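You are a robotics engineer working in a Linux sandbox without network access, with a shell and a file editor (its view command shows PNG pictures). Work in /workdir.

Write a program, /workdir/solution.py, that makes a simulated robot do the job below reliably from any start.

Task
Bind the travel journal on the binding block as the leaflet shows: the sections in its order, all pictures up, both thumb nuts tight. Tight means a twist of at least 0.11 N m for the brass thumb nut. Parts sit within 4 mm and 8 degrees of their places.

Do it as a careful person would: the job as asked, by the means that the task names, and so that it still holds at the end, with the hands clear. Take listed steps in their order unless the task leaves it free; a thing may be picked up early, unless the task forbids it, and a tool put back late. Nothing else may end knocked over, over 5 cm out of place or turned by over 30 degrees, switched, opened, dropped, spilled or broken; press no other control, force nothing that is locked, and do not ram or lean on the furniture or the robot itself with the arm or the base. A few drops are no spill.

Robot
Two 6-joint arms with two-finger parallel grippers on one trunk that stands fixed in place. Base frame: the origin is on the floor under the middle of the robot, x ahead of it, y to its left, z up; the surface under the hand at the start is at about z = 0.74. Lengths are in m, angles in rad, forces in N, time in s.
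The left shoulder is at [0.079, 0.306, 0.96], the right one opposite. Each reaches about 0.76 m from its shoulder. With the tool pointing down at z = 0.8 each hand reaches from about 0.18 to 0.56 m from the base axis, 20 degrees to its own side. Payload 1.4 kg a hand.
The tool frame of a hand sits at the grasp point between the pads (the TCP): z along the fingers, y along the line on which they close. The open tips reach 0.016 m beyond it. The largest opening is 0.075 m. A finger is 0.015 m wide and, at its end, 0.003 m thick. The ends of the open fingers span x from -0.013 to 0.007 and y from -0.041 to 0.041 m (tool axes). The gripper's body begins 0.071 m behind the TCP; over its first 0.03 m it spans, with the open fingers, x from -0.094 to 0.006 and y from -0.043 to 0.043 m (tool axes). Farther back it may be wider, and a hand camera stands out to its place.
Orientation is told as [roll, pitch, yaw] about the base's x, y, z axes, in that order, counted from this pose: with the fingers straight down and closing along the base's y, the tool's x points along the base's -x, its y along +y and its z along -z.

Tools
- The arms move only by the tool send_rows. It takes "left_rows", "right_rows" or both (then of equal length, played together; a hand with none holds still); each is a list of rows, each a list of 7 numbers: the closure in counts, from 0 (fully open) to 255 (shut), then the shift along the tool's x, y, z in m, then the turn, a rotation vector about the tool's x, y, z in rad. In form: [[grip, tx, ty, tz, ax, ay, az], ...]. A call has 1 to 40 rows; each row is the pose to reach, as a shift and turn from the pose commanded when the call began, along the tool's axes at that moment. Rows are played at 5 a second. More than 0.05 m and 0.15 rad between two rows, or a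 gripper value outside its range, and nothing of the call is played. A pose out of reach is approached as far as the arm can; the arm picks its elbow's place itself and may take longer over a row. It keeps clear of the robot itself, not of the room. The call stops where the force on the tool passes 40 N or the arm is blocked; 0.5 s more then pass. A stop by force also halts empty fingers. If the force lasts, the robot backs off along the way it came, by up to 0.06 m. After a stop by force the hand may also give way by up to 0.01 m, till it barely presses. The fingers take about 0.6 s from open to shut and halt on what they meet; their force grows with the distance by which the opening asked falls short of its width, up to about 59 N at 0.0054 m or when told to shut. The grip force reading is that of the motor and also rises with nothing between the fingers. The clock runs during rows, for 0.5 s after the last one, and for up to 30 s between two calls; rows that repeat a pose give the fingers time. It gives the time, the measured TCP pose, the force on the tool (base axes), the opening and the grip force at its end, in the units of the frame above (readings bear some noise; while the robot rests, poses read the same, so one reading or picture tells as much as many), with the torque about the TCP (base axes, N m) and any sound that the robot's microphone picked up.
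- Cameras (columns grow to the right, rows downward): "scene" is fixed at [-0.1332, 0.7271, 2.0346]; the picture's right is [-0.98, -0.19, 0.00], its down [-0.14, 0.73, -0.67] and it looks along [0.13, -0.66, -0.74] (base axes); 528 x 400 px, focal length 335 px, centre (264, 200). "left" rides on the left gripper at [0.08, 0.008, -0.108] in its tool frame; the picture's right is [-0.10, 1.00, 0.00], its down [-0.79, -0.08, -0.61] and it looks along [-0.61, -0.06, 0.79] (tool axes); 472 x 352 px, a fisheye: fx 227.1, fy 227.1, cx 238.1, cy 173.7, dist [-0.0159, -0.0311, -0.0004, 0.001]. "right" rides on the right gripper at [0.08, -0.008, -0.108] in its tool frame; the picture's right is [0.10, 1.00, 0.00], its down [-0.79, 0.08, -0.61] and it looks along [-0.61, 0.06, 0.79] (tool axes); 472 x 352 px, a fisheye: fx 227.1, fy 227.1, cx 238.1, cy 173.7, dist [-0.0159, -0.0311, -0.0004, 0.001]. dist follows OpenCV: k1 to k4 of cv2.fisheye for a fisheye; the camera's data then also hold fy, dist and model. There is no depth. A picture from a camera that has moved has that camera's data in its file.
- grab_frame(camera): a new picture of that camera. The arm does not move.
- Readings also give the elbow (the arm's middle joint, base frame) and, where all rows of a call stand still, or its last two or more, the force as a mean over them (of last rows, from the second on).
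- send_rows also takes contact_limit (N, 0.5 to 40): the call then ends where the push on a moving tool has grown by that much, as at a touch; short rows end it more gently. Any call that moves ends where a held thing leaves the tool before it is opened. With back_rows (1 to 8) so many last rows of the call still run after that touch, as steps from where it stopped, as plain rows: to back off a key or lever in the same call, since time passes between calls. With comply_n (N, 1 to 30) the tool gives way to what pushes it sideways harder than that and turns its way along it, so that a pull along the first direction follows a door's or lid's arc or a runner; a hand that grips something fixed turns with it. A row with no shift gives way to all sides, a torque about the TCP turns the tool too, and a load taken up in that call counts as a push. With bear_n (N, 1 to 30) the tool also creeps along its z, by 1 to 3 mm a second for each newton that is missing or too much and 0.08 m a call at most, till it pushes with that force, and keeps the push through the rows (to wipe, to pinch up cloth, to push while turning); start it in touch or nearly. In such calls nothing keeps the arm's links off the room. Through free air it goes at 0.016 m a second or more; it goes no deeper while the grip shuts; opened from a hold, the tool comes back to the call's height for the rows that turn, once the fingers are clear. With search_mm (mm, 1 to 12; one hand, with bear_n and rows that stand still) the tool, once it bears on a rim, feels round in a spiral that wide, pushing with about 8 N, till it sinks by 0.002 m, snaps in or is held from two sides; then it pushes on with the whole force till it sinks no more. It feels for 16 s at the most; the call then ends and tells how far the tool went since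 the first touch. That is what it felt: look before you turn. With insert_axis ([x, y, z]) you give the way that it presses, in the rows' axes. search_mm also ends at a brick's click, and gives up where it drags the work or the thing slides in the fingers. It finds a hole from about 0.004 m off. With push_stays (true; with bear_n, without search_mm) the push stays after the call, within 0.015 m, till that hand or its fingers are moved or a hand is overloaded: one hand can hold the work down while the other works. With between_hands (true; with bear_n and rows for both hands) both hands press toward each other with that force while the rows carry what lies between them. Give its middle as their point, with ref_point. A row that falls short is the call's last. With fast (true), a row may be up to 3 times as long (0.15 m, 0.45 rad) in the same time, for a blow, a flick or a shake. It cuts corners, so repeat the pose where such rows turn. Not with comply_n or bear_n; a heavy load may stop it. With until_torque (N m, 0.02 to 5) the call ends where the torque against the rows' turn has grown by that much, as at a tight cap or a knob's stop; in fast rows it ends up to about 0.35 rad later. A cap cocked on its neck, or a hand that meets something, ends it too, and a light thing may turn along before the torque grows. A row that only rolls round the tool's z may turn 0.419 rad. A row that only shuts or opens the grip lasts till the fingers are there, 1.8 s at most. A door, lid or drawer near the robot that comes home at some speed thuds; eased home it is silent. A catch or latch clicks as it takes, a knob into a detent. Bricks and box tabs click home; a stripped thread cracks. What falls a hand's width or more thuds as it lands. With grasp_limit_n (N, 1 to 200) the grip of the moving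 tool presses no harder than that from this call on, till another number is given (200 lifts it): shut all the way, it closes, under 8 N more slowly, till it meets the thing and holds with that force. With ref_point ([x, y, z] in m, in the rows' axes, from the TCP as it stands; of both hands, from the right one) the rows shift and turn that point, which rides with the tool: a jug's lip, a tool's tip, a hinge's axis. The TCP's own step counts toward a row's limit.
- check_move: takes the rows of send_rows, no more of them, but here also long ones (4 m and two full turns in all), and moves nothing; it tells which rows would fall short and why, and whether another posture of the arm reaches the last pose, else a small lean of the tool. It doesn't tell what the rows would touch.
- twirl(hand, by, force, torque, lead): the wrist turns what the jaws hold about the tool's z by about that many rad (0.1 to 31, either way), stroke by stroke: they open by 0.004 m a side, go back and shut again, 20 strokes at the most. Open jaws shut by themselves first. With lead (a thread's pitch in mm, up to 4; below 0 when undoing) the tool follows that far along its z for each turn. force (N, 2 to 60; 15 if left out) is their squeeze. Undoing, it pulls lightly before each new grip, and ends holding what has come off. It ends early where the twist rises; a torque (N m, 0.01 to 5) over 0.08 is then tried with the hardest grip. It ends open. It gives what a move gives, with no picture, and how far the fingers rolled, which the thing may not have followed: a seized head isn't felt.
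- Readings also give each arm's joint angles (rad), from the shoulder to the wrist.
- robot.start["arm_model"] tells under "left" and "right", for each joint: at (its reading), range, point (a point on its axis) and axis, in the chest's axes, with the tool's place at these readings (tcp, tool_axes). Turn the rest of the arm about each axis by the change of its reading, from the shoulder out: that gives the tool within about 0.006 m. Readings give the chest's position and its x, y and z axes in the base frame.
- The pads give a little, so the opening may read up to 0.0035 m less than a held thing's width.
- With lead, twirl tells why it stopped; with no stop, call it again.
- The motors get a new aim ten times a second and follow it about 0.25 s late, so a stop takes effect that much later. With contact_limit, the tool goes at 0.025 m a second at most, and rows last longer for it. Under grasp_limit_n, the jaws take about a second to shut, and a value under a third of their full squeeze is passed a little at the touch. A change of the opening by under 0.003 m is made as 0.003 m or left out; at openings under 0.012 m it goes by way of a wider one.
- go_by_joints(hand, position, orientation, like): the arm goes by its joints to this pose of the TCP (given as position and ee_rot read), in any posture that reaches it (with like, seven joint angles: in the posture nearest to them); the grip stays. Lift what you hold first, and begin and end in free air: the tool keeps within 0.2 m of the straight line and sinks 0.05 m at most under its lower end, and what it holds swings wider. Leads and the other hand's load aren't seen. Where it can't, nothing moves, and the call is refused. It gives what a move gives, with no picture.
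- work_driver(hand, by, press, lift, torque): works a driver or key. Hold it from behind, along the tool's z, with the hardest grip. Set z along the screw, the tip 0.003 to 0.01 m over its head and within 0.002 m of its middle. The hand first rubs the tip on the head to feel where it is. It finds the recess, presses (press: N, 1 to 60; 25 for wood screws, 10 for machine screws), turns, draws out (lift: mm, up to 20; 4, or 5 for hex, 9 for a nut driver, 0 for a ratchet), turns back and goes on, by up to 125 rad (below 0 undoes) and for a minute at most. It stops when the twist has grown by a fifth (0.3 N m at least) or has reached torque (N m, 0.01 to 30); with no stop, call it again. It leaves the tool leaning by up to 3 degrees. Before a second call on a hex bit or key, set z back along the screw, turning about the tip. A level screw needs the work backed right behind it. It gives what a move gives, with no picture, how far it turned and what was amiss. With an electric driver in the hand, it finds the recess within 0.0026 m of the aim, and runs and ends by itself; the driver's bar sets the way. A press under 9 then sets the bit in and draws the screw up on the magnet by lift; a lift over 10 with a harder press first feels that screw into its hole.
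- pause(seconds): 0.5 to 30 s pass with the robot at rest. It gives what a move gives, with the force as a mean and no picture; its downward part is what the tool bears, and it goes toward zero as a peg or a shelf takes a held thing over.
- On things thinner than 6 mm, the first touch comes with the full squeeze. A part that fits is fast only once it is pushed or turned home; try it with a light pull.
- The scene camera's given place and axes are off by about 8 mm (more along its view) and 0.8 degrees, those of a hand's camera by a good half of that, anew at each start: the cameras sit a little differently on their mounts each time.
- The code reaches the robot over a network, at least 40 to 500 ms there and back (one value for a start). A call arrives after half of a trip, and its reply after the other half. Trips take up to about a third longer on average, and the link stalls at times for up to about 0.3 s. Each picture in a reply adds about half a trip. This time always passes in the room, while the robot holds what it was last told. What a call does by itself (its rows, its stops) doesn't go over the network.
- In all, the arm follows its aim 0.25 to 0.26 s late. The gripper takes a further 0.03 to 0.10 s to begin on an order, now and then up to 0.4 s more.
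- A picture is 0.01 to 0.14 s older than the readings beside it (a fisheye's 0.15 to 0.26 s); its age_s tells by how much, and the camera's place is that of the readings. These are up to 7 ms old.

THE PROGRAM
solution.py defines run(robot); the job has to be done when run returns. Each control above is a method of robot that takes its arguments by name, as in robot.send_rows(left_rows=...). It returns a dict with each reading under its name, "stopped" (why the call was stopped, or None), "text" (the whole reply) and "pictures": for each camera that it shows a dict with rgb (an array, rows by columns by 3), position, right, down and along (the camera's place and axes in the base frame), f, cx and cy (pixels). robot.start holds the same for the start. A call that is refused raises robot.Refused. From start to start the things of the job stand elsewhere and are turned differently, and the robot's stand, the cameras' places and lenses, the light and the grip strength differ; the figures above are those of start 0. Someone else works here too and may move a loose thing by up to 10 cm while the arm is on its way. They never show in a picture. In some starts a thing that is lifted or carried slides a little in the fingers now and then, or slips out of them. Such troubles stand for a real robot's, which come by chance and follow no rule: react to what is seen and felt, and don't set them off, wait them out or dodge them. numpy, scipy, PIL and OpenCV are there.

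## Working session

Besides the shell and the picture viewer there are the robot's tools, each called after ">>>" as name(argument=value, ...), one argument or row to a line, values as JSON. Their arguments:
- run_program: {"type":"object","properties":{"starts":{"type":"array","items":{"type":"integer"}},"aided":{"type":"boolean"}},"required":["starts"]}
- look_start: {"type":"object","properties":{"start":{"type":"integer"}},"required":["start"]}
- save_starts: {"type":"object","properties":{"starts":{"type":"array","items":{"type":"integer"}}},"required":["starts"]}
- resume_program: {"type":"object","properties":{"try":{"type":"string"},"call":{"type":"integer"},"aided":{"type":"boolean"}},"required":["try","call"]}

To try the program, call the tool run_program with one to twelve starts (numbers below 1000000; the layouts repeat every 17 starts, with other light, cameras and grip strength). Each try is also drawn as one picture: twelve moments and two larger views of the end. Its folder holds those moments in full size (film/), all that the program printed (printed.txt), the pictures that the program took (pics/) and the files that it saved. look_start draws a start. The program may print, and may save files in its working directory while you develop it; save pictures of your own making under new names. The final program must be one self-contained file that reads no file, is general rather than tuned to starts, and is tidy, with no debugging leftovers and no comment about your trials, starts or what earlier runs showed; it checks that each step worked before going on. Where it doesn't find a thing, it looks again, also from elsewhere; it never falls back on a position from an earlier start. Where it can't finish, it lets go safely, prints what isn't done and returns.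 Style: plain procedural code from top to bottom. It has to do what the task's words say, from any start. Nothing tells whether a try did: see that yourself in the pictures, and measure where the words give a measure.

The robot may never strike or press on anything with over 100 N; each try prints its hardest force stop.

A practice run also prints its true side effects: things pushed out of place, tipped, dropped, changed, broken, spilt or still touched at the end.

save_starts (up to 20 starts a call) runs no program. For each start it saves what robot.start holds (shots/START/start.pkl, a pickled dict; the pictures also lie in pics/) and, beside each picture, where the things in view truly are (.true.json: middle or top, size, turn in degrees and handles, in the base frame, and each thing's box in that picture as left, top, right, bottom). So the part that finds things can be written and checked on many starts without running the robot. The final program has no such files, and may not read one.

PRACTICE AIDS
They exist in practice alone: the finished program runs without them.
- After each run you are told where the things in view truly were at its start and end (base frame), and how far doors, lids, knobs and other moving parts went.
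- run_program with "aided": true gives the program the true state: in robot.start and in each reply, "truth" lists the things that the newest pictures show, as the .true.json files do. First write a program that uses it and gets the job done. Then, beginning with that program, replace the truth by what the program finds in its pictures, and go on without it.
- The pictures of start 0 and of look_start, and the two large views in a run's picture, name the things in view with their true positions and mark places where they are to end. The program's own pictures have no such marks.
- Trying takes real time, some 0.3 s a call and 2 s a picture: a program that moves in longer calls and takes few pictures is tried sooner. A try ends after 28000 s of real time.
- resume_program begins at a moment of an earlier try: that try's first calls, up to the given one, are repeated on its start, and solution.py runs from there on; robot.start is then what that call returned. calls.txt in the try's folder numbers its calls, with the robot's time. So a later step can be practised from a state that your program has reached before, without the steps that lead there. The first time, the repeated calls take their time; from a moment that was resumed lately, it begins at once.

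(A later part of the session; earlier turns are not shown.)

>>> run_program(
  starts=[16,2,4,0],
  aided=true,
)

```text
start 16: the program ran to its end; ended at 1726 s after 688 calls; force stops 0; side effects: none; picture: runs/031_start16/film.png
truly, at the start (base frame, m): binding block middle [0.407, 0.175, 0.755], turned -101.0 degrees; brass post bar middle [0.617, -0.264, 0.77], turned 134.0 degrees; black back cover middle [0.257, 0.216, 0.756], turned -90.0 degrees; purple journal section middle [0.36, -0.044, 0.756], turned -94.0 degrees; yellow journal section middle [0.293, 0.458, 0.756], turned -99.0 degrees; teal journal section middle [0.554, 0.417, 0.756], turned -99.0 degrees; red journal section middle [0.447, -0.05, 0.756], turned -94.0 degrees; green journal section middle [0.38, 0.444, 0.756], turned -99.0 degrees; pink journal section middle [0.535, -0.057, 0.756], turned -94.0 degrees; blue journal section middle [0.467, 0.431, 0.756], turned -99.0 degrees; orange journal section middle [0.272, -0.037, 0.756], turned -94.0 degrees; brown front cover middle [0.548, 0.215, 0.756], turned -96.0 degrees; leather washer middle [0.385, -0.188, 0.758], turned 90.0 degrees; leather washer middle [0.435, -0.188, 0.758], turned 90.0 degrees; brass thumb nut middle [0.258, -0.226, 0.746], turned -117.0 degrees; brass thumb nut middle [0.217, 0.076, 0.746], turned -103.0 degrees
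truly, at the end (base frame, m): binding block middle [0.407, 0.175, 0.755], turned -101.0 degrees; brass post bar middle [0.422, 0.247, 0.796], turned 78.0 degrees; brown front cover middle [0.406, 0.176, 0.807], turned -102.0 degrees; leather washer middle [0.439, 0.243, 0.811], turned 42.0 degrees; leather washer middle [0.404, 0.251, 0.811], turned 85.0 degrees; brass thumb nut middle [0.404, 0.25, 0.82], turned -160.0 degrees; brass thumb nut middle [0.439, 0.243, 0.82], turned -33.0 degrees; white card box left front ear middle [0.314, -0.481, 0.741], turned to -0.0 degrees (shut 90.0, open 0.0); red paint tube middle [0.325, -0.349, 0.75], turned -82.0 degrees; white card box inner wall middle [0.265, -0.6, 0.741], turned to 0.0 degrees (shut 90.0, open 0.0); white card box wall top middle [0.291, -0.6, 0.741], turned to -0.0 degrees (shut 90.0, open 0.0); white card box front wall middle [0.317, -0.6, 0.741], turned to -0.0 degrees (shut 90.0, open 0.0); white card box left side middle [0.408, -0.481, 0.741], turned to 0.0 degrees (shut 90.0, open 0.0); drying rest middle [0.424, 0.437, 0.747], turned -99.0 degrees; yellow paint tube middle [0.4, -0.349, 0.75], turned -96.0 degrees; white card box middle [0.408, -0.6, 0.741], turned -90.0 degrees
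truly, parts that move: white card box left side turns from 90 (shut) to 0 (open) degrees: 0 at the start, 0 to 0 on the way, 0 at the end; white card box left back ear turns from 90 (shut) to 0 (open) degrees: 0 at the start, 0 to 0 on the way, 0 at the end; white card box left lid wing turns from 90 (shut) to 0 (open) degrees: 0 at the start, 0 to 0 on the way, 0 at the end; white card box left front ear turns from 90 (shut) to 0 (open) degrees: -0 at the start, -0 to -0 on the way, -0 at the end; white card box front wall turns from 90 (shut) to 0 (open) degrees: -0 at the start, -0 to -0 on the way, -0 at the end; white card box inner wall turns from 90 (shut) to 0 (open) degrees: 0 at the start, 0 to 0 on the way, 0 at the end; white card box wall top turns from 90 (shut) to 0 (open) degrees: -0 at the start, -0 to -0 on the way, -0 at the end
The journal is bound.
calls 688 t 1726 pictures 162 mishaps 0

start 2: the program ran to its end; ended at 2358 s after 886 calls; force stops 0; side effects: none; picture: runs/031_start2/film.png
truly, at the start (base frame, m): binding block middle [0.507, 0.015, 0.755], turned -97.0 degrees; brass post bar middle [0.347, -0.328, 0.77], turned -156.0 degrees; black back cover middle [0.361, 0.006, 0.756], turned -77.0 degrees; purple journal section middle [0.461, -0.195, 0.756], turned -90.0 degrees; yellow journal section middle [0.394, 0.313, 0.756], turned -107.0 degrees; teal journal section middle [0.646, 0.234, 0.756], turned -107.0 degrees; red journal section middle [0.549, -0.195, 0.756], turned -90.0 degrees; green journal section middle [0.478, 0.286, 0.756], turned -107.0 degrees; pink journal section middle [0.637, -0.195, 0.756], turned -90.0 degrees; blue journal section middle [0.562, 0.26, 0.756],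 turned -107.0 degrees; orange journal section middle [0.373, -0.195, 0.756], turned -90.0 degrees; brown front cover middle [0.634, 0.033, 0.756], turned -78.0 degrees; leather washer middle [0.518, -0.328, 0.758], turned 91.0 degrees; leather washer middle [0.568, -0.328, 0.758], turned 91.0 degrees; brass thumb nut middle [0.708, -0.383, 0.746], turned -103.0 degrees; brass thumb nut middle [0.402, -0.423, 0.746], turned 36.0 degrees
truly, at the end (base frame, m): binding block middle [0.507, 0.015, 0.755], turned -97.0 degrees; black back cover middle [0.505, 0.016, 0.772], turned -98.0 degrees; purple journal section middle [0.506, 0.016, 0.775], turned -98.0 degrees; yellow journal section middle [0.506, 0.016, 0.779], turned -98.0 degrees; teal journal section middle [0.506, 0.016, 0.783], turned -98.0 degrees; red journal section middle [0.506, 0.015, 0.787], turned -98.0 degrees; green journal section middle [0.506, 0.016, 0.791], turned -98.0 degrees; pink journal section middle [0.506, 0.016, 0.795], turned -97.0 degrees; blue journal section middle [0.506, 0.015, 0.799], turned -98.0 degrees; orange journal section middle [0.506, 0.015, 0.803], turned -98.0 degrees; brown front cover middle [0.506, 0.015, 0.807], turned -98.0 degrees; leather washer middle [0.533, 0.085, 0.811], turned 161.0 degrees; leather washer middle [0.498, 0.091, 0.811], turned 67.0 degrees; brass thumb nut middle [0.498, 0.091, 0.82], turned 49.0 degrees; brass thumb nut middle [0.533, 0.085, 0.82], turned 39.0 degrees; red paint tube middle [0.425, -0.499, 0.75], turned -82.0 degrees
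truly, parts that move: white card box left front ear turns from 90 (shut) to 0 (open) degrees: -0 at the start, -0 to -0 on the way, -0 at the end
Stopped, as a pose is out of the left arm's reach. Not done: the second nut tight; the first nut tight; the stack evened up again.
calls 886 t 2357 pictures 213 mishaps 10

start 4: the program ran to its end; ended at 144 s after 59 calls; force stops 0; side effects: none; picture: runs/031_start4/film.png
truly, at the start (base frame, m): binding block middle [0.451, 0.174, 0.755], turned -86.0 degrees; brass post bar middle [0.719, -0.143, 0.746], turned 43.0 degrees; black back cover middle [0.318, 0.199, 0.756], turned -102.0 degrees; purple journal section middle [0.407, -0.038, 0.756], turned -88.0 degrees; yellow journal section middle [0.353, 0.434, 0.756], turned -102.0 degrees; teal journal section middle [0.611, 0.379, 0.756], turned -102.0 degrees; red journal section middle [0.495, -0.034, 0.756], turned -88.0 degrees; green journal section middle [0.439, 0.415, 0.756], turned -102.0 degrees; pink journal section middle [0.582, -0.031, 0.756], turned -88.0 degrees; blue journal section middle [0.525, 0.397, 0.756], turned -102.0 degrees; orange journal section middle [0.319, -0.041, 0.756], turned -88.0 degrees; brown front cover middle [0.617, 0.183, 0.756], turned -77.0 degrees; brass thumb nut middle [0.284, -0.19, 0.746], turned 90.0 degrees; brass thumb nut middle [0.257, 0.005, 0.746], turned 159.0 degrees; white card box left front ear middle [0.364, -0.481, 0.741], turned to -0.0 degrees (shut 90.0, open 0.0); red paint tube middle [0.375, -0.348, 0.75], turned -82.0 degrees
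truly, at the end (base frame, m): binding block middle [0.451, 0.174, 0.755], turned -86.0 degrees; brass post bar middle [0.719, -0.143, 0.746], turned 43.0 degrees; black back cover middle [0.318, 0.199, 0.756], turned -102.0 degrees; purple journal section middle [0.407, -0.038, 0.756], turned -88.0 degrees; yellow journal section middle [0.353, 0.434, 0.756], turned -102.0 degrees; teal journal section middle [0.611, 0.379, 0.756], turned -102.0 degrees; red journal section middle [0.495, -0.034, 0.756], turned -88.0 degrees; green journal section middle [0.439, 0.415, 0.756], turned -102.0 degrees; pink journal section middle [0.582, -0.031, 0.756], turned -88.0 degrees; blue journal section middle [0.525, 0.397, 0.756], turned -102.0 degrees; orange journal section middle [0.319, -0.041, 0.756], turned -88.0 degrees; brown front cover middle [0.617, 0.183, 0.756], turned -77.0 degrees; leather washer middle [0.549, -0.214, 0.758], turned 99.0 degrees; leather washer middle [0.598, -0.206, 0.758], turned 99.0 degrees; brass thumb nut middle [0.284, -0.19, 0.746], turned 90.0 degrees; brass thumb nut middle [0.257, 0.005, 0.746], turned 159.0 degrees
truly, parts that move: white card box left front ear turns from 90 (shut) to 0 (open) degrees: -0 at the start, -0 to -0 on the way, -0 at the end; white card box left side turns from 90 (shut) to 0 (open) degrees: 0 at the start, 0 to 0 on the way, 0 at the end
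Stopped, as there is no way to take the bar. Not done: the post bar in its pocket; the back cover laid on; the purple section laid on; the yellow section laid on; the teal section laid on; the red section laid on; the green section laid on; the pink section laid on; the blue section laid on; the orange section laid on; the front cover laid on; the first washer on; the second washer on; the first nut on; the second nut on; the stack evened up; the first nut tight; the second nut tight; the first nut tight; the stack evened up again.
calls 59 t 144 pictures 20 mishaps 6

start 0: the program ran to its end; ended at 3021 s after 1241 calls; force stops 0; side effects: none; picture: runs/031_start0/film.png
truly, at the start (base frame, m): binding block middle [0.523, -0.023, 0.755], turned -92.0 degrees; brass post bar middle [0.682, -0.164, 0.77], turned 166.0 degrees; black back cover middle [0.375, -0.048, 0.756], turned -72.0 degrees; purple journal section middle [0.439, -0.26, 0.756], turned -90.0 degrees; yellow journal section middle [0.484, 0.186, 0.756], turned -81.0 degrees; teal journal section middle [0.745, 0.227, 0.756], turned -81.0 degrees; red journal section middle [0.527, -0.26, 0.756], turned -90.0 degrees; green journal section middle [0.571, 0.2, 0.756], turned -81.0 degrees; pink journal section middle [0.615, -0.259, 0.756], turned -90.0 degrees; blue journal section middle [0.658, 0.213, 0.756], turned -81.0 degrees; orange journal section middle [0.351, -0.26, 0.756], turned -90.0 degrees; brown front cover middle [0.644, -0.018, 0.756], turned -100.0 degrees; leather washer middle [0.485, -0.388, 0.758], turned 90.0 degrees; leather washer middle [0.535, -0.388, 0.758], turned 90.0 degrees; brass thumb nut middle [0.52, -0.454, 0.746], turned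 -93.0 degrees; brass thumb nut middle [0.338, -0.392, 0.746], turned -54.0 degrees
truly, at the end (base frame, m): binding block middle [0.523, -0.023, 0.755], turned -92.0 degrees; black back cover middle [0.524, -0.022, 0.772], turned -92.0 degrees; purple journal section middle [0.524, -0.022, 0.775], turned -92.0 degrees; yellow journal section middle [0.524, -0.022, 0.779], turned -92.0 degrees; teal journal section middle [0.524, -0.022, 0.783], turned -92.0 degrees; red journal section middle [0.524, -0.022, 0.787], turned -92.0 degrees; green journal section middle [0.524, -0.022, 0.791], turned -92.0 degrees; pink journal section middle [0.523, -0.022, 0.795], turned -92.0 degrees; blue journal section middle [0.524, -0.023, 0.799], turned -92.0 degrees; orange journal section middle [0.523, -0.022, 0.803], turned -93.0 degrees; brown front cover middle [0.523, -0.022, 0.807], turned -93.0 degrees; leather washer middle [0.508, 0.051, 0.811], turned 13.0 degrees; leather washer middle [0.545, 0.05, 0.811], turned -73.0 degrees; brass thumb nut middle [0.544, 0.049, 0.82], turned 87.0 degrees; brass thumb nut middle [0.508, 0.051, 0.82], turned 140.0 degrees; red paint tube middle [0.425, -0.549, 0.75], turned -82.0 degrees
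truly, parts that move: white card box left front ear turns from 90 (shut) to 0 (open) degrees: -0 at the start, -0 to -0 on the way, -0 at the end
The journal is bound.
calls 1241 t 3021 pictures 280 mishaps 12
```

```bash
cd /workdir; for s in 2 4 0; do echo == $s; grep "!!\|STOPPED\|REFUSED" runs/031_start$s/trace.txt | cut -c1-200; done; cat runs/031_start4/trace.txt | cut -c1-220 | head -50
```

```text
== 2
  83    236  !! set_bar: the bar is not in its pocket
 566   1472  !! look_at_block: the block is not where it was
 588   1529  !! look_at_block: the block is not where it was
 633   1643   [STOPPED send_rows: stopped in row 8 (right hand): the held thing left the tool; the commanded pose is now the measured one]
 635   1645   !! put_down: the right arm was stopped: stopped in row 8 (right hand): the held thing left the tool; the commanded pose is now the measured one
 862   2314  !! tighten: a pose is out of the left arm's reach
 866   2321  !! tighten: a pose is out of the left arm's reach
 870   2327  !! tighten: a pose is out of the left arm's reach
 874   2334  !! tighten: a pose is out of the left arm's reach
 878   2340  !! tighten: a pose is out of the left arm's reach
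 882   2347  !! tighten: a pose is out of the left arm's reach
== 4
  45    116   !! stand_bar_on_block: there is no way to take the bar
  47    120   !! stand_bar_on_block: there is no way to take the bar
  49    123   !! stand_bar_on_block: there is no way to take the bar
  51    127   !! stand_bar_on_block: there is no way to take the bar
  53    130   !! stand_bar_on_block: there is no way to take the bar
  55    134   !! stand_bar_on_block: there is no way to take the bar
== 0
 123    288  !! lay_plate: the purple does not lie on the stack
 170    398  !! lay_plate: the yellow does not lie on the stack
 201    459  !! lay_plate: the yellow does not lie on the stack
 270    643  !! lay_plate: the teal does not lie on the stack
 308    711  !! lay_plate: the teal does not lie on the stack
 332    762  !! lay_plate: the teal does not lie on the stack
 378    854  !! lay_plate: the red does not lie on the stack
 404    909  !! lay_plate: the red does not lie on the stack
 453   1019  !! lay_plate: the green does not lie on the stack
 484   1078  !! lay_plate: the green does not lie on the stack
 563   1252  !! lay_plate: the blue does not lie on the stack
 617   1358  !! look_at_block: the block is not where it was
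   0      0 survey 
  38     98 ## checkpoint 0
  38     98 set_bar 
  38     98  inspect_small bar
  41    108   fit_small  -> fit s0.78 v1.00 m0.78 <700.5 -163.6 746.3 y-137.7 l82.6>
  43    112   fit_small  -> fit s0.24 v1.00 m0.07 <698.0 -160.0 747.6 y-135.3 l82.7>
  45    116   fit_small  -> fit s0.27 v1.00 m0.15 <640.7 -175.8 789.3 y-137.5 l82.7>
  45    116   inspect_small -> True
  45    116  stand_bar_on_block (,)
  45    116   plan_move  -> None
  45    116   plan_slide bar -> c[0. 0. 0.] d[-891.1  453.8    0. ] l0.010 short0.097
  45    116   slide bar [0. 0. 0.] [-891.1  453.8    0. ] 0.01
  45    116    plan_hook  -> None
  45    116   !! stand_bar_on_block: there is no way to take the bar
  45    116 free_hands 
  47    120 set_bar 
  47    120  stand_bar_on_block (,)
  47    120   plan_move  -> None
  47    120   plan_slide bar -> c[0. 0. 0.] d[-891.1  453.8    0. ] l0.010 short0.097
  47    120   slide bar [0. 0. 0.] [-891.1  453.8    0. ] 0.01
  47    120    plan_hook  -> None
  47    120   !! stand_bar_on_block: there is no way to take the bar
  47    120 free_hands 
  49    123 set_bar 
  49    123  stand_bar_on_block (,)
  49    123   plan_move  -> None
  49    123   plan_slide bar -> c[0. 0. 0.] d[-891.1  453.8    0. ] l0.010 short0.097
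  49    123   slide bar [0. 0. 0.] [-891.1  453.8    0. ] 0.01
  49    123    plan_hook  -> None
  49    123   !! stand_bar_on_block: there is no way to take the bar
  49    123 free_hands 
  51    127 set_bar 
  51    127  stand_bar_on_block (,)
  51    127   plan_move  -> None
  51    127   plan_slide bar -> c[0. 0. 0.] d[-891.1  453.8    0. ] l0.010 short0.097
  51    127   slide bar [0. 0. 0.] [-891.1  453.8    0. ] 0.01
  51    127    plan_hook  -> None
  51    127   !! stand_bar_on_block: there is no way to take the bar
  51    127 free_hands 
  53    130 set_bar 
  53    130  stand_bar_on_block (,)
  53    130   plan_move  -> None
  53    130   plan_slide bar -> c[0. 0. 0.] d[-891.1  453.8    0. ] l0.010 short0.097
  53    130   slide bar [0. 0. 0.] [-891.1  453.8    0. ] 0.01
  53    130    plan_hook  -> None
  53    130   !! stand_bar_on_block: there is no way to take the bar
  53    130 free_hands 
  55    134 set_bar 
  55    134  stand_bar_on_block (,)
  55    134   plan_move  -> None
```

```bash
cd /workdir && cat src/52_finding.py src/50_survey.py
```

```text
# ---------------------------------------------------------------- looking again

def fits_well(fit, seen=0.4):
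    return fit.support > 0.6 and fit.seen > seen


def has_moved(before, now):
    return distance(before, now) > 0.004 or abs(wrap(yaw_of(before) - yaw_of(now))) > 0.02


def lean_of(T):
    return np.arccos(np.clip(T[2, 2], -1, 1))


def hole_contrast(view, T):
    """How much a plate's holes stand out from it, or None if they are out of sight."""
    contrasts = []
    for hole in HOLES:
        inner, outer = (colour_at(view, apply(T, hole + ring(radius, 0))) for radius in (0.0015, 0.006))
        if inner is not None and outer is not None:
            contrasts.append(np.linalg.norm(inner - outer) / (np.linalg.norm(outer) + 20))
    return np.mean(contrasts) if contrasts else None


def holes_first(view, T):
    """The pose of a plain plate, turned round if its holes show at the other end."""
    turned = T @ flat_pose(0, 0, 0, np.pi)
    here, there = hole_contrast(view, T), hole_contrast(view, turned)
    return turned if here is not None and there is not None and there > 2 * here + 0.08 else T


def see(job, view, name, outline=None, seen=0.4):
    """A thing's pose as this view has it, if it is about where it was last; the arms learn from the sighting."""
    thing, outline = job.things[name], outline or outline_of(name)
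    if name not in FLAT_THINGS:
        fit = fit_small(view, thing.T, kind_of(name), STANDING * (0.5, 0.5, 0.5, 1, 1, 1))
        if fit.merit < 0.4 and (fit.support < 0.7 or fit.seen < 0.8):
            return None
        return slid_to(view, fit.T, thing.T[2, 3]) if thing.level else fit.T
    fit = fit_flat(view, thing.T, outline, LEVEL if thing.level else 2 * CLOSE)
    if not thing.level:
        return fit.T if fits_well(fit, seen) else None
    if has_moved(thing.T, fit.T) and (fit.support < 0.8 or fit.seen < 0.45):
        fit = fit_outline(view, thing.T, outline, LEVEL, (5, 3, 2, 2))
        fit.support *= not has_moved(thing.T, fit.T)
    if not fits_well(fit, seen):
        return None
    free = fit_outline(view, fit.T, outline, 3 * CLOSE, (3, 2))
    if has_moved(thing.T, fit.T):
        thing = job.things[name] = thing_at(levelled(fit.T, thing.T[2, 3]), level=True)
    note_sighting(job, view, free, thing)
    calibrate(job, 1)
    T = inverse(view.T) @ fit.T
    fit = fit_outline(placed(view), levelled(view.T @ T, (view.T @ T)[2, 3]), outline, LEVEL, (3, 2))
    return levelled(fit.T, fit.T[2, 3])


def resting(job, T, kind):
    """A small part's pose, moved to the nearest height at which such a part rests there."""
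    floors = (TABLE_Z, BOARD_Z, PEG_Z) if kind == "washer" else (TABLE_Z, BOARD_Z)
    if any((np.abs(apply(inverse(rest), T[:3, 3])[:2]) < rest_boxes(name)[0][1][:2]).all() for name, rest in job.rests.items()):
        floors = (TRAY_Z, REST_Z)
    if (np.abs(apply(inverse(job.things["block"].T), T[:3, 3])[:2]) < BLOCK_HALF).all():
        floors = (BLOCK_Z + BLOCK_BASE, BLOCK_Z + stack_height(job))
    steps = np.array(floors) - TABLE_Z + table_height(T, kind) - T[2, 3]
    step = steps[np.abs(steps).argmin()]
    return shifted(T, UP * step) if abs(step) < 0.0045 else T


def has_room(job, T, name):
    """Whether a small part could be there: within reach, not in the air and not inside another thing."""
    middle = apply(T, corners_of(name).mean(0, keepdims=True))
    boxes = obstacles(job, [name], rests=False)
    under = np.r_[middle[0, :2], apply(T, corners_of(name))[:, 2].min() - 0.025]
    borne_up = under[2] < TABLE_Z or clearance(boxes, under[None])[0] < 0.02
    return middle[0, 0] < 0.73 and abs(middle[0, 1]) < 0.62 and borne_up and clearance(boxes, middle)[0] > 0


def sized_bar(job, sightings, T):
    """The bar's pose at T, or at another height if its size in the views suits that better."""
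    guesses = [T] + [slid_to(view, fit.T, resting(job, fit.T, "bar")[2, 3]) for view, fit in sightings]
    options = [[fit_small(view, T, "bar", (0.001, 0.001, 0.0005, 0.01, 0.01, 0.03)) for view, _ in sightings] for T in guesses]
    first, second = max(options, key=lambda fits: sum(fit.merit for fit in fits))
    return between(first.T, second.T, 0.5)


def inspect_small(job, name):
    """Looks at a small part from two sides; False if it is not to be seen near its last place."""
    kind, thing, sightings = kind_of(name), job.things[name], []
    others = [other for other in job.things if other != name and other not in FLAT_THINGS]
    for swing in (-0.75, 0.75, 0):
        middle = apply(thing.T, corners_of(name).mean(0))
        view = past_things(job, look_at(job, middle, 0.07 if kind == "bar" else 0.05, swing), others)
        fits = [fit_small(view, thing.T, kind)] + spot_small(past_things(job, view, FLAT_THINGS), kind)
        fit = max(fits, key=lambda fit: fit.merit - 2 * distance(fit.T, thing.T))
        if fit.merit > 0.5 and distance(fit.T, thing.T) < 0.16:
            sightings.append((view, fit))
            place = agreed_places(sightings, kind)[0]
            agreed = (place.misses < 0.0065).sum() > 1
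            thing.T = resting(job, place.T if agreed else fit.T, kind)
            if agreed and has_room(job, thing.T, name):
                if kind == "bar":
                    thing.T = sized_bar(job, sightings[-2:], thing.T)
                return True
        elif not sightings and swing > 0:
            break
    return False


def plate_places(view, name, heights):
    """The poses at which a picture shows this plate."""
    fits = [spot_flat(view, name, z, 2 * ROUGH) for z in heights]
    return sorted([fit for fit in fits if fit], key=lambda fit: -fit.count)


def inspect_plate(job, name):
    """Looks at a plate from above; False if it is not to be seen near its last place."""
    for swing in (0, 0.75):
        last = job.things[name].T
        view = look_at(job, last[:3, 3], 0.09, swing)
        fits = [fit_outline(view, last, outline_of(name), ROUGH, (10, 7, 5, 3, 2, 2))]
        if fits[0].support < 0.9 or fits[0].seen < 0.55:
            fits += plate_places(view, name, (last[2, 3], REST_Z + thickness(name)))
            fits += [fit_flat(view, levelled(fit.T, last[2, 3]), outline_of(name), 1.5 * CLOSE) for fit in fits if fit.support > 0.4]
        fit = max(fits, key=worth)
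        if fit.support > 0.65 and fit.seen > 0.55:
            T = holes_first(view, fit.T) if name == "back" else fit.T
            tops = [floor + thickness(name) for floor in (REST_Z, TABLE_Z) if abs(floor + thickness(name) - T[2, 3]) < 0.0045]
            level = bool(tops) and lean_of(T) < 0.03
            job.things[name] = thing_at(levelled(T, tops[0]) if level else T, level)
            if distance(T, last) < 0.05:
                return True
    return False


def views_round(job, point):
    return [look_at(job, point + offset, 0.12, swing) for offset, swing in (
        ((0, 0, 0), 0), ((-0.03, 0.06, 0), 1.1), ((-0.03, -0.06, 0), -1.1), ((-0.1, 0, 0), 0))]


def likely_places(job, views, name):
    if name in PAINTS:
        fits = [fit for view in views for fit in plate_places(view, name, (TABLE_Z + 0.01, BLOCK_Z + 0.015))]
        return [fit.T for fit in sorted(fits, key=lambda fit: -fit.count)[:2]]
    others = [other for other in job.things if other != name]
    places = small_places(job, views, kind_of(name), others)[:2]
    places += small_places(job, views, kind_of(name), [other for other in others if other not in FLAT_THINGS])[:2]
    return [place.T for place in places if place.weight > 0.4 and has_room(job, place.T, name)]


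def find(job, name):
    """Makes sure where a thing is: it looks where the thing was, then round that place, then everywhere."""
    inspect = inspect_plate if name in PAINTS else inspect_small
    if name in job.things and (job.things[name].sure or inspect(job, name)):
        job.things[name].sure = True
        return
    last = job.things.pop(name, None)
    for search in range(0 if last else 1, 3):
        views = survey_views(job, (0.05 * (search - 1), 0, 0)) if search else views_round(job, np.r_[last.T[:2, 3], REST_Z])
        for T in likely_places(job, views, name):
            job.things[name] = thing_at(T, sure=False)
            if inspect(job, name):
                job.things[name].sure = True
                return
            del job.things[name]
    raise RuntimeError("the %s is not to be found" % name)


def stack_height(job):
    return sum(thickness(name) for name, thing in job.things.items() if name in PAINTS and thing.on_block is not None)


def note_on_block(job, name, T):
    """Notes that a part has its place, given in the block's frame."""
    job.things[name] = thing_at(job.things["block"].T @ T)
    job.things[name].on_block = T


def see_block(job, view):
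    """The block's pose as this view has it; what lies on the block goes with it."""
    loaded = "bar" in job.things and job.things["bar"].on_block is not None
    clear = past_load(view)
    if loaded:
        clear = without(clear, apply(job.things["block"].T, box_corners((-0.087, -0.031, 0), (0.087, 0.031, stack_height(job)))))
    B = see(job, clear, "block", block_outline(not loaded), 0.15)
    placed(view)
    for thing in job.things.values():
        if thing.on_block is not None:
            thing.T = job.things["block"].T @ thing.on_block
    return B


def find_block(job):
    """Finds the block again, by the top plate once it bears one."""
    stack = [name for name, thing in job.things.items() if name in PAINTS and thing.on_block is not None]
    top = max(stack, key=lambda name: job.things[name].on_block[2, 3]) if stack else "block"
    for swing, away in ((0, 0.1), (0.75, 0.14), (-0.75, 0.14)):
        view = look_at(job, job.things[top].T[:3, 3], away, swing)
        if see_block(job, view) is not None:
            job.things["block"].sure = True
            return
        fit = spot_flat(view, top, job.things[top].T[2, 3], CLOSE)
        if fit:
            turned = abs(wrap(yaw_of(fit.T) - yaw_of(job.things["block"].T))) > np.pi / 2
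            job.things["block"] = thing_at(levelled(fit.T @ flat_pose(0, 0, 0, np.pi * turned), BLOCK_Z), level=True)
    raise RuntimeError("the block is not to be found")


# ---------------------------------------------------------------- finding the things

FLAT_THINGS = ["block"] + list(PAINTS)
WASHERS, NUTS = ["first washer", "second washer"], ["first nut", "second nut"]
ROUGH = np.array([0.01, 0.01, 0.01, 0.05, 0.05, 0.1])
CLOSE = np.array([0.004, 0.004, 0.002, 0.01, 0.01, 0.03])
LEVEL = np.array([0.004, 0.004, 0.001, 0.005, 0.005, 0.05])


def learn_mount(job, arm):
    """Finds where the camera sits on the hand, with the fingers held up against the wall."""
    side = SIDE[arm.hand]
    for yaw, pitch in ((0.6, -1.1), (0.2, -1.1), (0.8, -0.6)):
        travel(job, arm, pose((0.45, 0.41 * side, 1.13), turn((0, 0, yaw * side)) @ turn((0, pitch, 0)) @ TOOL_DOWN), rest=1)
        mount, support = find_mount(look(job, arm), arm.mount, arm.opening)
        if support > 0.8:
            arm.mount = mount
            return
    raise RuntimeError("the %s camera does not show its fingers clearly" % arm.hand)


def survey_poses(hand):
    side = SIDE[hand]
    return [hand_pose(x, y * side, z, yaw * side, pitch, roll * side) for x, y, z, yaw, pitch, roll in (
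        (0.55, 0.38, 0.91, 0.0, -0.35, 0.0), (0.40, 0.38, 0.90, 0.3, 0.0, 0.0), (0.24, 0.36, 0.90, 0.0, 0.1, 0.0),
        (0.24, 0.10, 0.90, -0.5, 0.1, 0.0), (0.40, 0.17, 0.89, 0.0, 0.0, -0.2), (0.56, 0.14, 0.91, -0.2, -0.45, 0.0),
        (0.48, 0.15, 0.89, -1.5, 0.0, 0.0))]


def thing_at(T, level=False, sure=True):
    """What is known of a thing: level if it lies flat at a known height, sure if it needs no new look."""
    return Record(T=T, level=level, sure=sure, on_block=None)


def top_height(name):
    return BLOCK_Z if name == "block" else REST_Z + thickness(name)


def levelled(T, z):
    return flat_pose(T[0, 3], T[1, 3], z, yaw_of(T))


def same_place(A, B):
    return distance(A, B) < 0.045 and abs(wrap(yaw_of(A) - yaw_of(B))) < 0.25


def evidence(sightings):
    return sum(fit.count * fit.support ** 4 for _, fit in sightings)


def sightings_at(views, name, T):
    """The views that show a flat thing at T, each with its fit."""
    fits = [(view, fit_outline(placed(view), T, outline_of(name), CLOSE, (4, 2.5, 2))) for view in views if distance(view.T, T) < 0.35]
    return [(view, fit) for view, fit in fits if fit.support > 0.6 and fit.seen > 0.45]


def calibrate_roughly(job, views):
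    """Takes for each coloured thing the place that most views agree on, and calibrates the arms by them."""
    for name in ["block", "front"] + list(SECTION_PAINTS):
        sightings = [(view, spot_flat(placed(view), name, top_height(name), ROUGH)) for view in views]
        sightings = [(view, fit) for view, fit in sightings if fit]
        groups = [[(view, fit) for view, fit in sightings if same_place(fit.T, lead.T)] for _, lead in sightings]
        if groups:
            group = max(groups, key=evidence)
            job.things[name] = thing_at(levelled(max(group, key=lambda s: s[1].count)[1].T, top_height(name)), level=True)
            for view, fit in group:
                note_sighting(job, view, fit, job.things[name])
    calibrate(job, 5)


def place_flat_things(job, views):
    """Keeps or finds for each flat thing a place that the views bear out, and calibrates the arms by them."""
    job.sightings = []
    for name in FLAT_THINGS:
        places = [job.things.pop(name).T] if name in job.things else []
        if not places or evidence(sightings_at(views, name, places[0])) < 60:
            fits = [spot_flat(placed(view), name, top_height(name), ROUGH * (1, 1, 0.2, 0.2, 0.2, 1)) for view in views]
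            places += [levelled(fit.T @ flat_pose(0, 0, 0, yaw), top_height(name)) for fit in fits if fit for yaw in (0, np.pi)]
        T, sightings = max(((T, sightings_at(views, name, T)) for T in places), key=lambda s: evidence(s[1]), default=(None, []))
        if evidence(sightings) > 60:
            job.things[name] = thing_at(T, level=True)
            for view, fit in sightings:
                note_sighting(job, view, fit, job.things[name])
    calibrate(job, 3)


def balance_colours(arm, views):
    """Takes a camera's colour cast, as the table shows it, out of these views and all later ones."""
    plans = [from_above(view, TABLE_Z, 0.01, farthest=0.42) for view in views]
    colours = np.vstack([plan.image[plan.clear > 0] for plan in plans])
    table = colours[like_paint(TABLE_PAINT, 0.5, 1.45, 0.12)(colours) > 0.4]
    if len(table) > 500:
        gains = np.clip(TABLE_PAINT / GREY / np.median(table, 0), 0.82, 1.22)
        arm.gains = arm.gains * gains
        for view in views:
            view.image = balanced(view.image, gains)


def survey_views(job, offset=(0, 0, 0)):
    views = []
    for arm in job.arms.values():
        arm.gap, own = FULL_OPENING, []
        for T in survey_poses(arm.hand):
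            travel(job, arm, within_reach(arm, shifted(T, offset)))
            own.append(look(job, arm))
        if not job.things:
            balance_colours(arm, own)
        views += own
    return views


def past_load(view):
    """The view without what the held thing hides."""
    held = view.arm.held
    return view if held is None else without(view, apply(tool_at(view.arm, view.q) @ held.T, corners_of(held.name)))


def past_things(job, view, names):
    """The view without what these things hide."""
    for name in names:
        view = without(view, apply(job.things[name].T, corners_of(name)))
    return view


def small_places(job, views, kind, hidden):
    """Where the views show parts of this kind, apart from the hidden things."""
    views = [past_things(job, view, hidden) for view in views]
    return agreed_places([(view, fit) for view in views for fit in spot_small(view, kind)], kind)


def read_order(job, views):
    """The sections from the bottom up, by the numbered colours on the block."""
    names, misses = list(SECTION_PAINTS), np.zeros((len(SWATCHES), len(SECTION_PAINTS)))
    for view in views:
        fit = fit_outline(view, job.things["block"].T, outline_of("block"), CLOSE, (4, 2.5, 2))
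        for k, swatch in enumerate(SWATCHES if fit.support > 0.6 else ()):
            points = apply(fit.T, swatch + patch(-0.003, 0.003, -0.002, 0.002, 0.002))
            colour = colour_at(view, points)
            if colour is not None and np.linalg.norm(points[0] - view.T[:3, 3]) < 0.33:
                unlike = paint_misses(colour)
                misses[k] += [np.log1p(unlike[name]) for name in names]
    if (misses.sum(1) == 0).any():
        raise RuntimeError("the order of the sections cannot be read")
    return [names[k] for k in linear_sum_assignment(misses)[1]]


def survey(job):
    """Calibrates the arms and finds the things."""
    for arm in job.arms.values():
        pin_command(job, arm)
    for arm in job.arms.values():
        learn_mount(job, arm)
    views = []
    for offset in ((0, 0, 0), (0.05, -0.04, 0.02), (-0.03, 0.05, -0.01)):
        views += survey_views(job, offset)
        if len(job.things) < 5:
            calibrate_roughly(job, views)
        place_flat_things(job, views)
        missing = [name for name in FLAT_THINGS if name not in job.things]
        if not missing:
            break
    if missing:
        raise RuntimeError("not found: " + ", ".join(missing))
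    job.rests = {name: levelled(job.things[name].T, REST_Z) for name in PAINTS}
    for view in views:
        note_bare_table(job, placed(view))
    for kind, names in (("bar", ["bar"]), ("nut", NUTS), ("washer", WASHERS)):
        for name, place in zip(names, small_places(job, views, kind, list(job.things))):
            job.things[name] = thing_at(place.T, sure=False)
    job.order = read_order(job, views + [look_at(job, job.things["block"].T[:3, 3], 0.08)])


def new_job(robot):
    return Record(robot=robot, arms={hand: new_arm(hand, robot.start) for hand in HANDS}, sightings=[],
                  errors=np.zeros(30), things={}, rests={}, bare=np.zeros(TABLE_POINTS.shape[:2]), failed_grasps=[])
```

```bash
cd /workdir && cat src/42_spotting.py && cat sv.py && python sv.py 031_start4 41 43 45
```

```text
# ---------------------------------------------------------------- spotting the small parts

TRAY_Z, BOARD_Z, PEG_Z = 0.744, 0.748, 0.756
LYING_BAR = pose((0, 0, 0.009), turn((0, np.radians(97), 0)))
LYING_NUT = pose((0, 0, NUT_RADIUS), turn((0, np.pi / 2, 0)))
BAR_INSIDE = np.vstack([patch(-0.005, 0.005, -0.022, 0.022, 0.01) + (0, 0, 0.003),
                        [(0, y, z) for y in (POST_Y, -POST_Y) for z in np.linspace(0.014, 0.054, 6)]])
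BAR_OUTSIDE = np.vstack([border(-0.015, 0.015, -0.033, 0.033, 0.015), [(0, y, 0.068) for y in (POST_Y, -POST_Y)],
                         [(0, y, z) for y in (-0.028, 0, 0.028) for z in (0.03, 0.05)]])
STANDING = np.array([0.004, 0.004, 0.002, 0.005, 0.005, 0.08])


def step_up(x):
    return np.clip(0.5 + x, 0, 1)


def brass_share(image):
    """How surely each pixel shows brass rather than wood, paint or the table."""
    red = image[..., 0] + 0.02
    green, depth = image[..., 1] / red, (1.25 * image[..., 1] - image[..., 2]) / red
    return (step_up((depth - 0.545) / 0.06) * step_up((0.95 - green) / 0.08) * step_up((green - 0.585) / 0.05)
            * step_up((red - 0.4) / 0.2)).astype(np.float32)


def ring(radius, z, count=10):
    angles = np.arange(count) * 2 * np.pi / count
    return np.stack([radius * np.cos(angles), radius * np.sin(angles), np.full(count, z)], 1)


def brass_blobs(view):
    """The middle pixel of each patch of brass nearby, and its area in square millimetres."""
    share = cv2.GaussianBlur(brass_share(view.image), (0, 0), 1.0) * view.clear
    _, _, stats, middles = cv2.connectedComponentsWithStats((share > 0.4).astype(np.uint8))
    away = np.linalg.norm(on_plane(view, middles[1:], BOARD_Z) - view.T[:3, 3], axis=1)
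    areas = stats[1:, cv2.CC_STAT_AREA] * (1000 * away / view.lens.f) ** 2
    return share, [(pixel, area) for pixel, area, d in zip(middles[1:], areas, away) if d < 0.42 and 25 < area < 3000]


def dark_spots(view, z):
    """Places at this height where a dark spot has a brighter, warm ring all round it."""
    plan = from_above(view, z, 0.001, farthest=0.36)
    grey = cv2.GaussianBlur(plan.image.sum(-1), (0, 0), 1.0)
    steps = np.round(ring(5.5, 0, 8)[:, :2]).astype(int)
    around = np.sort([np.roll(grey * plan.clear, step, (0, 1)) for step in steps], 0)
    warm = cv2.blur(plan.image[..., 0] - plan.image[..., 2], (11, 11)) > 0.2
    depth = (around[1] - cv2.blur(grey, (3, 3))) / (around[4] + 0.3) * warm * (around[0] > 0) * plan.clear
    peaks = np.argwhere((depth > 0.04) & (depth == cv2.dilate(depth, np.ones((9, 9), np.uint8))))
    return [plan.points[i, j] for i, j in sorted(peaks.tolist(), key=lambda at: -depth[at[0], at[1]])[:12]]


def bar_guesses(view, share, pixel):
    """The standing and the lying pose that best cover a patch of brass."""
    guesses = []
    places = on_plane(view, pixel, TABLE_Z + 0.01) + patch(-0.035, 0.035, -0.035, 0.035, 0.0035) - 0.01 * UP
    for stance, span in ((np.eye(4), np.pi), (LYING_BAR, 2 * np.pi)):
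        best = []
        for yaw in np.arange(0, span, np.pi / 15):
            T = flat_pose(0, 0, 0, yaw) @ stance
            inside, outside = (sample(share, project(view, places[:, None] + apply(T, points))).mean(1)
                               for points in (BAR_INSIDE, BAR_OUTSIDE))
            score = inside - 0.6 * outside
            best.append((score.max(), shifted(T, places[score.argmax()])))
        score, T = max(best, key=lambda b: b[0])
        guesses += [T] if score > 0.25 else []
    return guesses


def small_guesses(view, kind):
    if kind == "washer":
        return [pose(p - UP * WASHER_HEIGHT / 2) for p in dark_spots(view, PEG_Z + WASHER_HEIGHT)]
    share, blobs = brass_blobs(view)
    if kind == "bar":
        return [T for pixel, area in blobs if area > 120 for T in bar_guesses(view, share, pixel)]
    middles = [on_plane(view, pixel, TABLE_Z + 0.007) for pixel, area in blobs if area < 500]
    return ([pose(p) for p in middles] + [pose(p - UP * NUT_HEIGHT / 2) for p in dark_spots(view, TABLE_Z + NUT_HEIGHT)]
            + [flat_pose(p[0], p[1], TABLE_Z, yaw) @ LYING_NUT for p in middles for yaw in np.arange(4) * np.pi / 4])


def material_fit(view, T, kind):
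    """How well the colours on and round a small part at this pose suit it, from 0 to 1."""
    def shown(points):
        pixels = project(view, apply(T, points))
        return sample(view.image, pixels)[sample(view.clear, pixels) > 0.99]

    eye = apply(inverse(T), view.T[:3, 3])
    if kind == "bar":
        inside, outside = shown(BAR_INSIDE), shown(BAR_OUTSIDE)
    else:
        half, radius = (NUT_HEIGHT / 2, NUT_RADIUS) if kind == "nut" else (WASHER_HEIGHT / 2, WASHER_RADIUS)
        side = ring(radius, 0, 24)
        inside = shown(np.vstack([ring(0.69 * radius, np.copysign(half, eye[2]))]
                                 + [side[unit(side) @ unit(eye * (1, 1, 0)) > 0.6]] * (kind == "nut")))
        outside = shown(ring(2 * radius, 0))
    if len(inside) < 4 or len(outside) < 4:
        return 0.0
    if kind == "washer":
        red, green, blue = np.median(inside, 0)
        tan = step_up((green / red - 0.69) / 0.06) * step_up((0.73 - blue / red) / 0.1)
        return tan * (1 - brass_share(inside).mean())
    glare = 0.7 * (inside[:, 1] * GREY > 215)
    return float(np.clip(1.5 * (np.maximum(brass_share(inside), glare).mean() - brass_share(outside).mean()), 0, 1))


def fit_small(view, T, kind, spread=STANDING):
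    """Fits a small part's outline; its merit, from 0 to 1, counts edges and colours."""
    lying = abs(T[2, 2]) < 0.7
    spread = np.r_[spread[:5], 0.3] if lying and kind == "nut" else spread
    scale = view.lens.f / np.linalg.norm(T[:3, 3] - view.T[:3, 3])
    fit = fit_outline(view, T, outline_of(kind), spread, (max(0.004 * scale, 3), max(0.0025 * scale, 2.5), 2, 2))
    fit.merit = fit.support * material_fit(view, fit.T, kind) * min(fit.seen / 0.8, 1) if fit.count else 0.0
    return fit


def spot_small(view, kind):
    """All that looks like a bar, a nut or a washer in a picture, the likeliest first."""
    found = []
    for fit in sorted((fit_small(view, T, kind) for T in small_guesses(view, kind)), key=lambda fit: -fit.merit):
        if fit.merit > 0.3 and all(distance(fit.T, other.T) > 0.012 for other in found):
            found.append(fit)
    return found


def slid_to(view, T, z):
    """The pose moved along the line of sight to this height."""
    ray = T[:3, 3] - view.T[:3, 3]
    return shifted(T, ray * (z - T[2, 3]) / ray[2])


def table_height(T, kind):
    """The height of a small part's frame when it rests on the table in this stance."""
    lying = abs(T[2, 2]) < 0.7
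    return TABLE_Z + {"bar": 0.009 * lying, "nut": NUT_RADIUS if lying else NUT_HEIGHT / 2, "washer": WASHER_HEIGHT / 2}[kind]


def agreed_places(sightings, kind):
    """Poses at which the lines of sight of several views meet, each with its weight, the weightiest first."""
    places = []
    while sightings and len(places) < 5:
        eyes = np.array([view.T[:3, 3] for view, _ in sightings])
        rays = unit(np.array([fit.T[:3, 3] for _, fit in sightings]) - eyes)
        merits = np.array([fit.merit for _, fit in sightings]) ** 3
        options = []
        for view, fit in sightings:
            for rise in np.arange(0, 0.075, 0.001):
                T = slid_to(view, fit.T, table_height(fit.T, kind) + rise)
                misses = np.linalg.norm(np.cross(T[:3, 3] - eyes, rays), axis=1)
                weight = merits @ np.exp(-0.5 * (misses / 0.002) ** 2) * (1 - 3 * rise) + 0.3 * fit.merit ** 3
                options.append(Record(T=T, weight=weight, misses=misses))
        places.append(max(options, key=lambda option: option.weight))
        sightings = [s for s, miss in zip(sightings, places[-1].misses) if miss > 0.008]
    return places
# sv.py RUN n1 n2 ... [c=cols] [s=scale]: show views by call number
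from dv import *
job,V,log=loadviews(sys.argv[1],False); a=sys.argv[2:]
o={x.split('=')[0]:float(x.split('=')[1]) for x in a if '=' in x}; ns=[int(x) for x in a if '=' not in x]
show([min(V,key=lambda v:abs(v.n-n)) for n in ns],cols=int(o.get('c',3)),sc=o.get('s',1.0))
```

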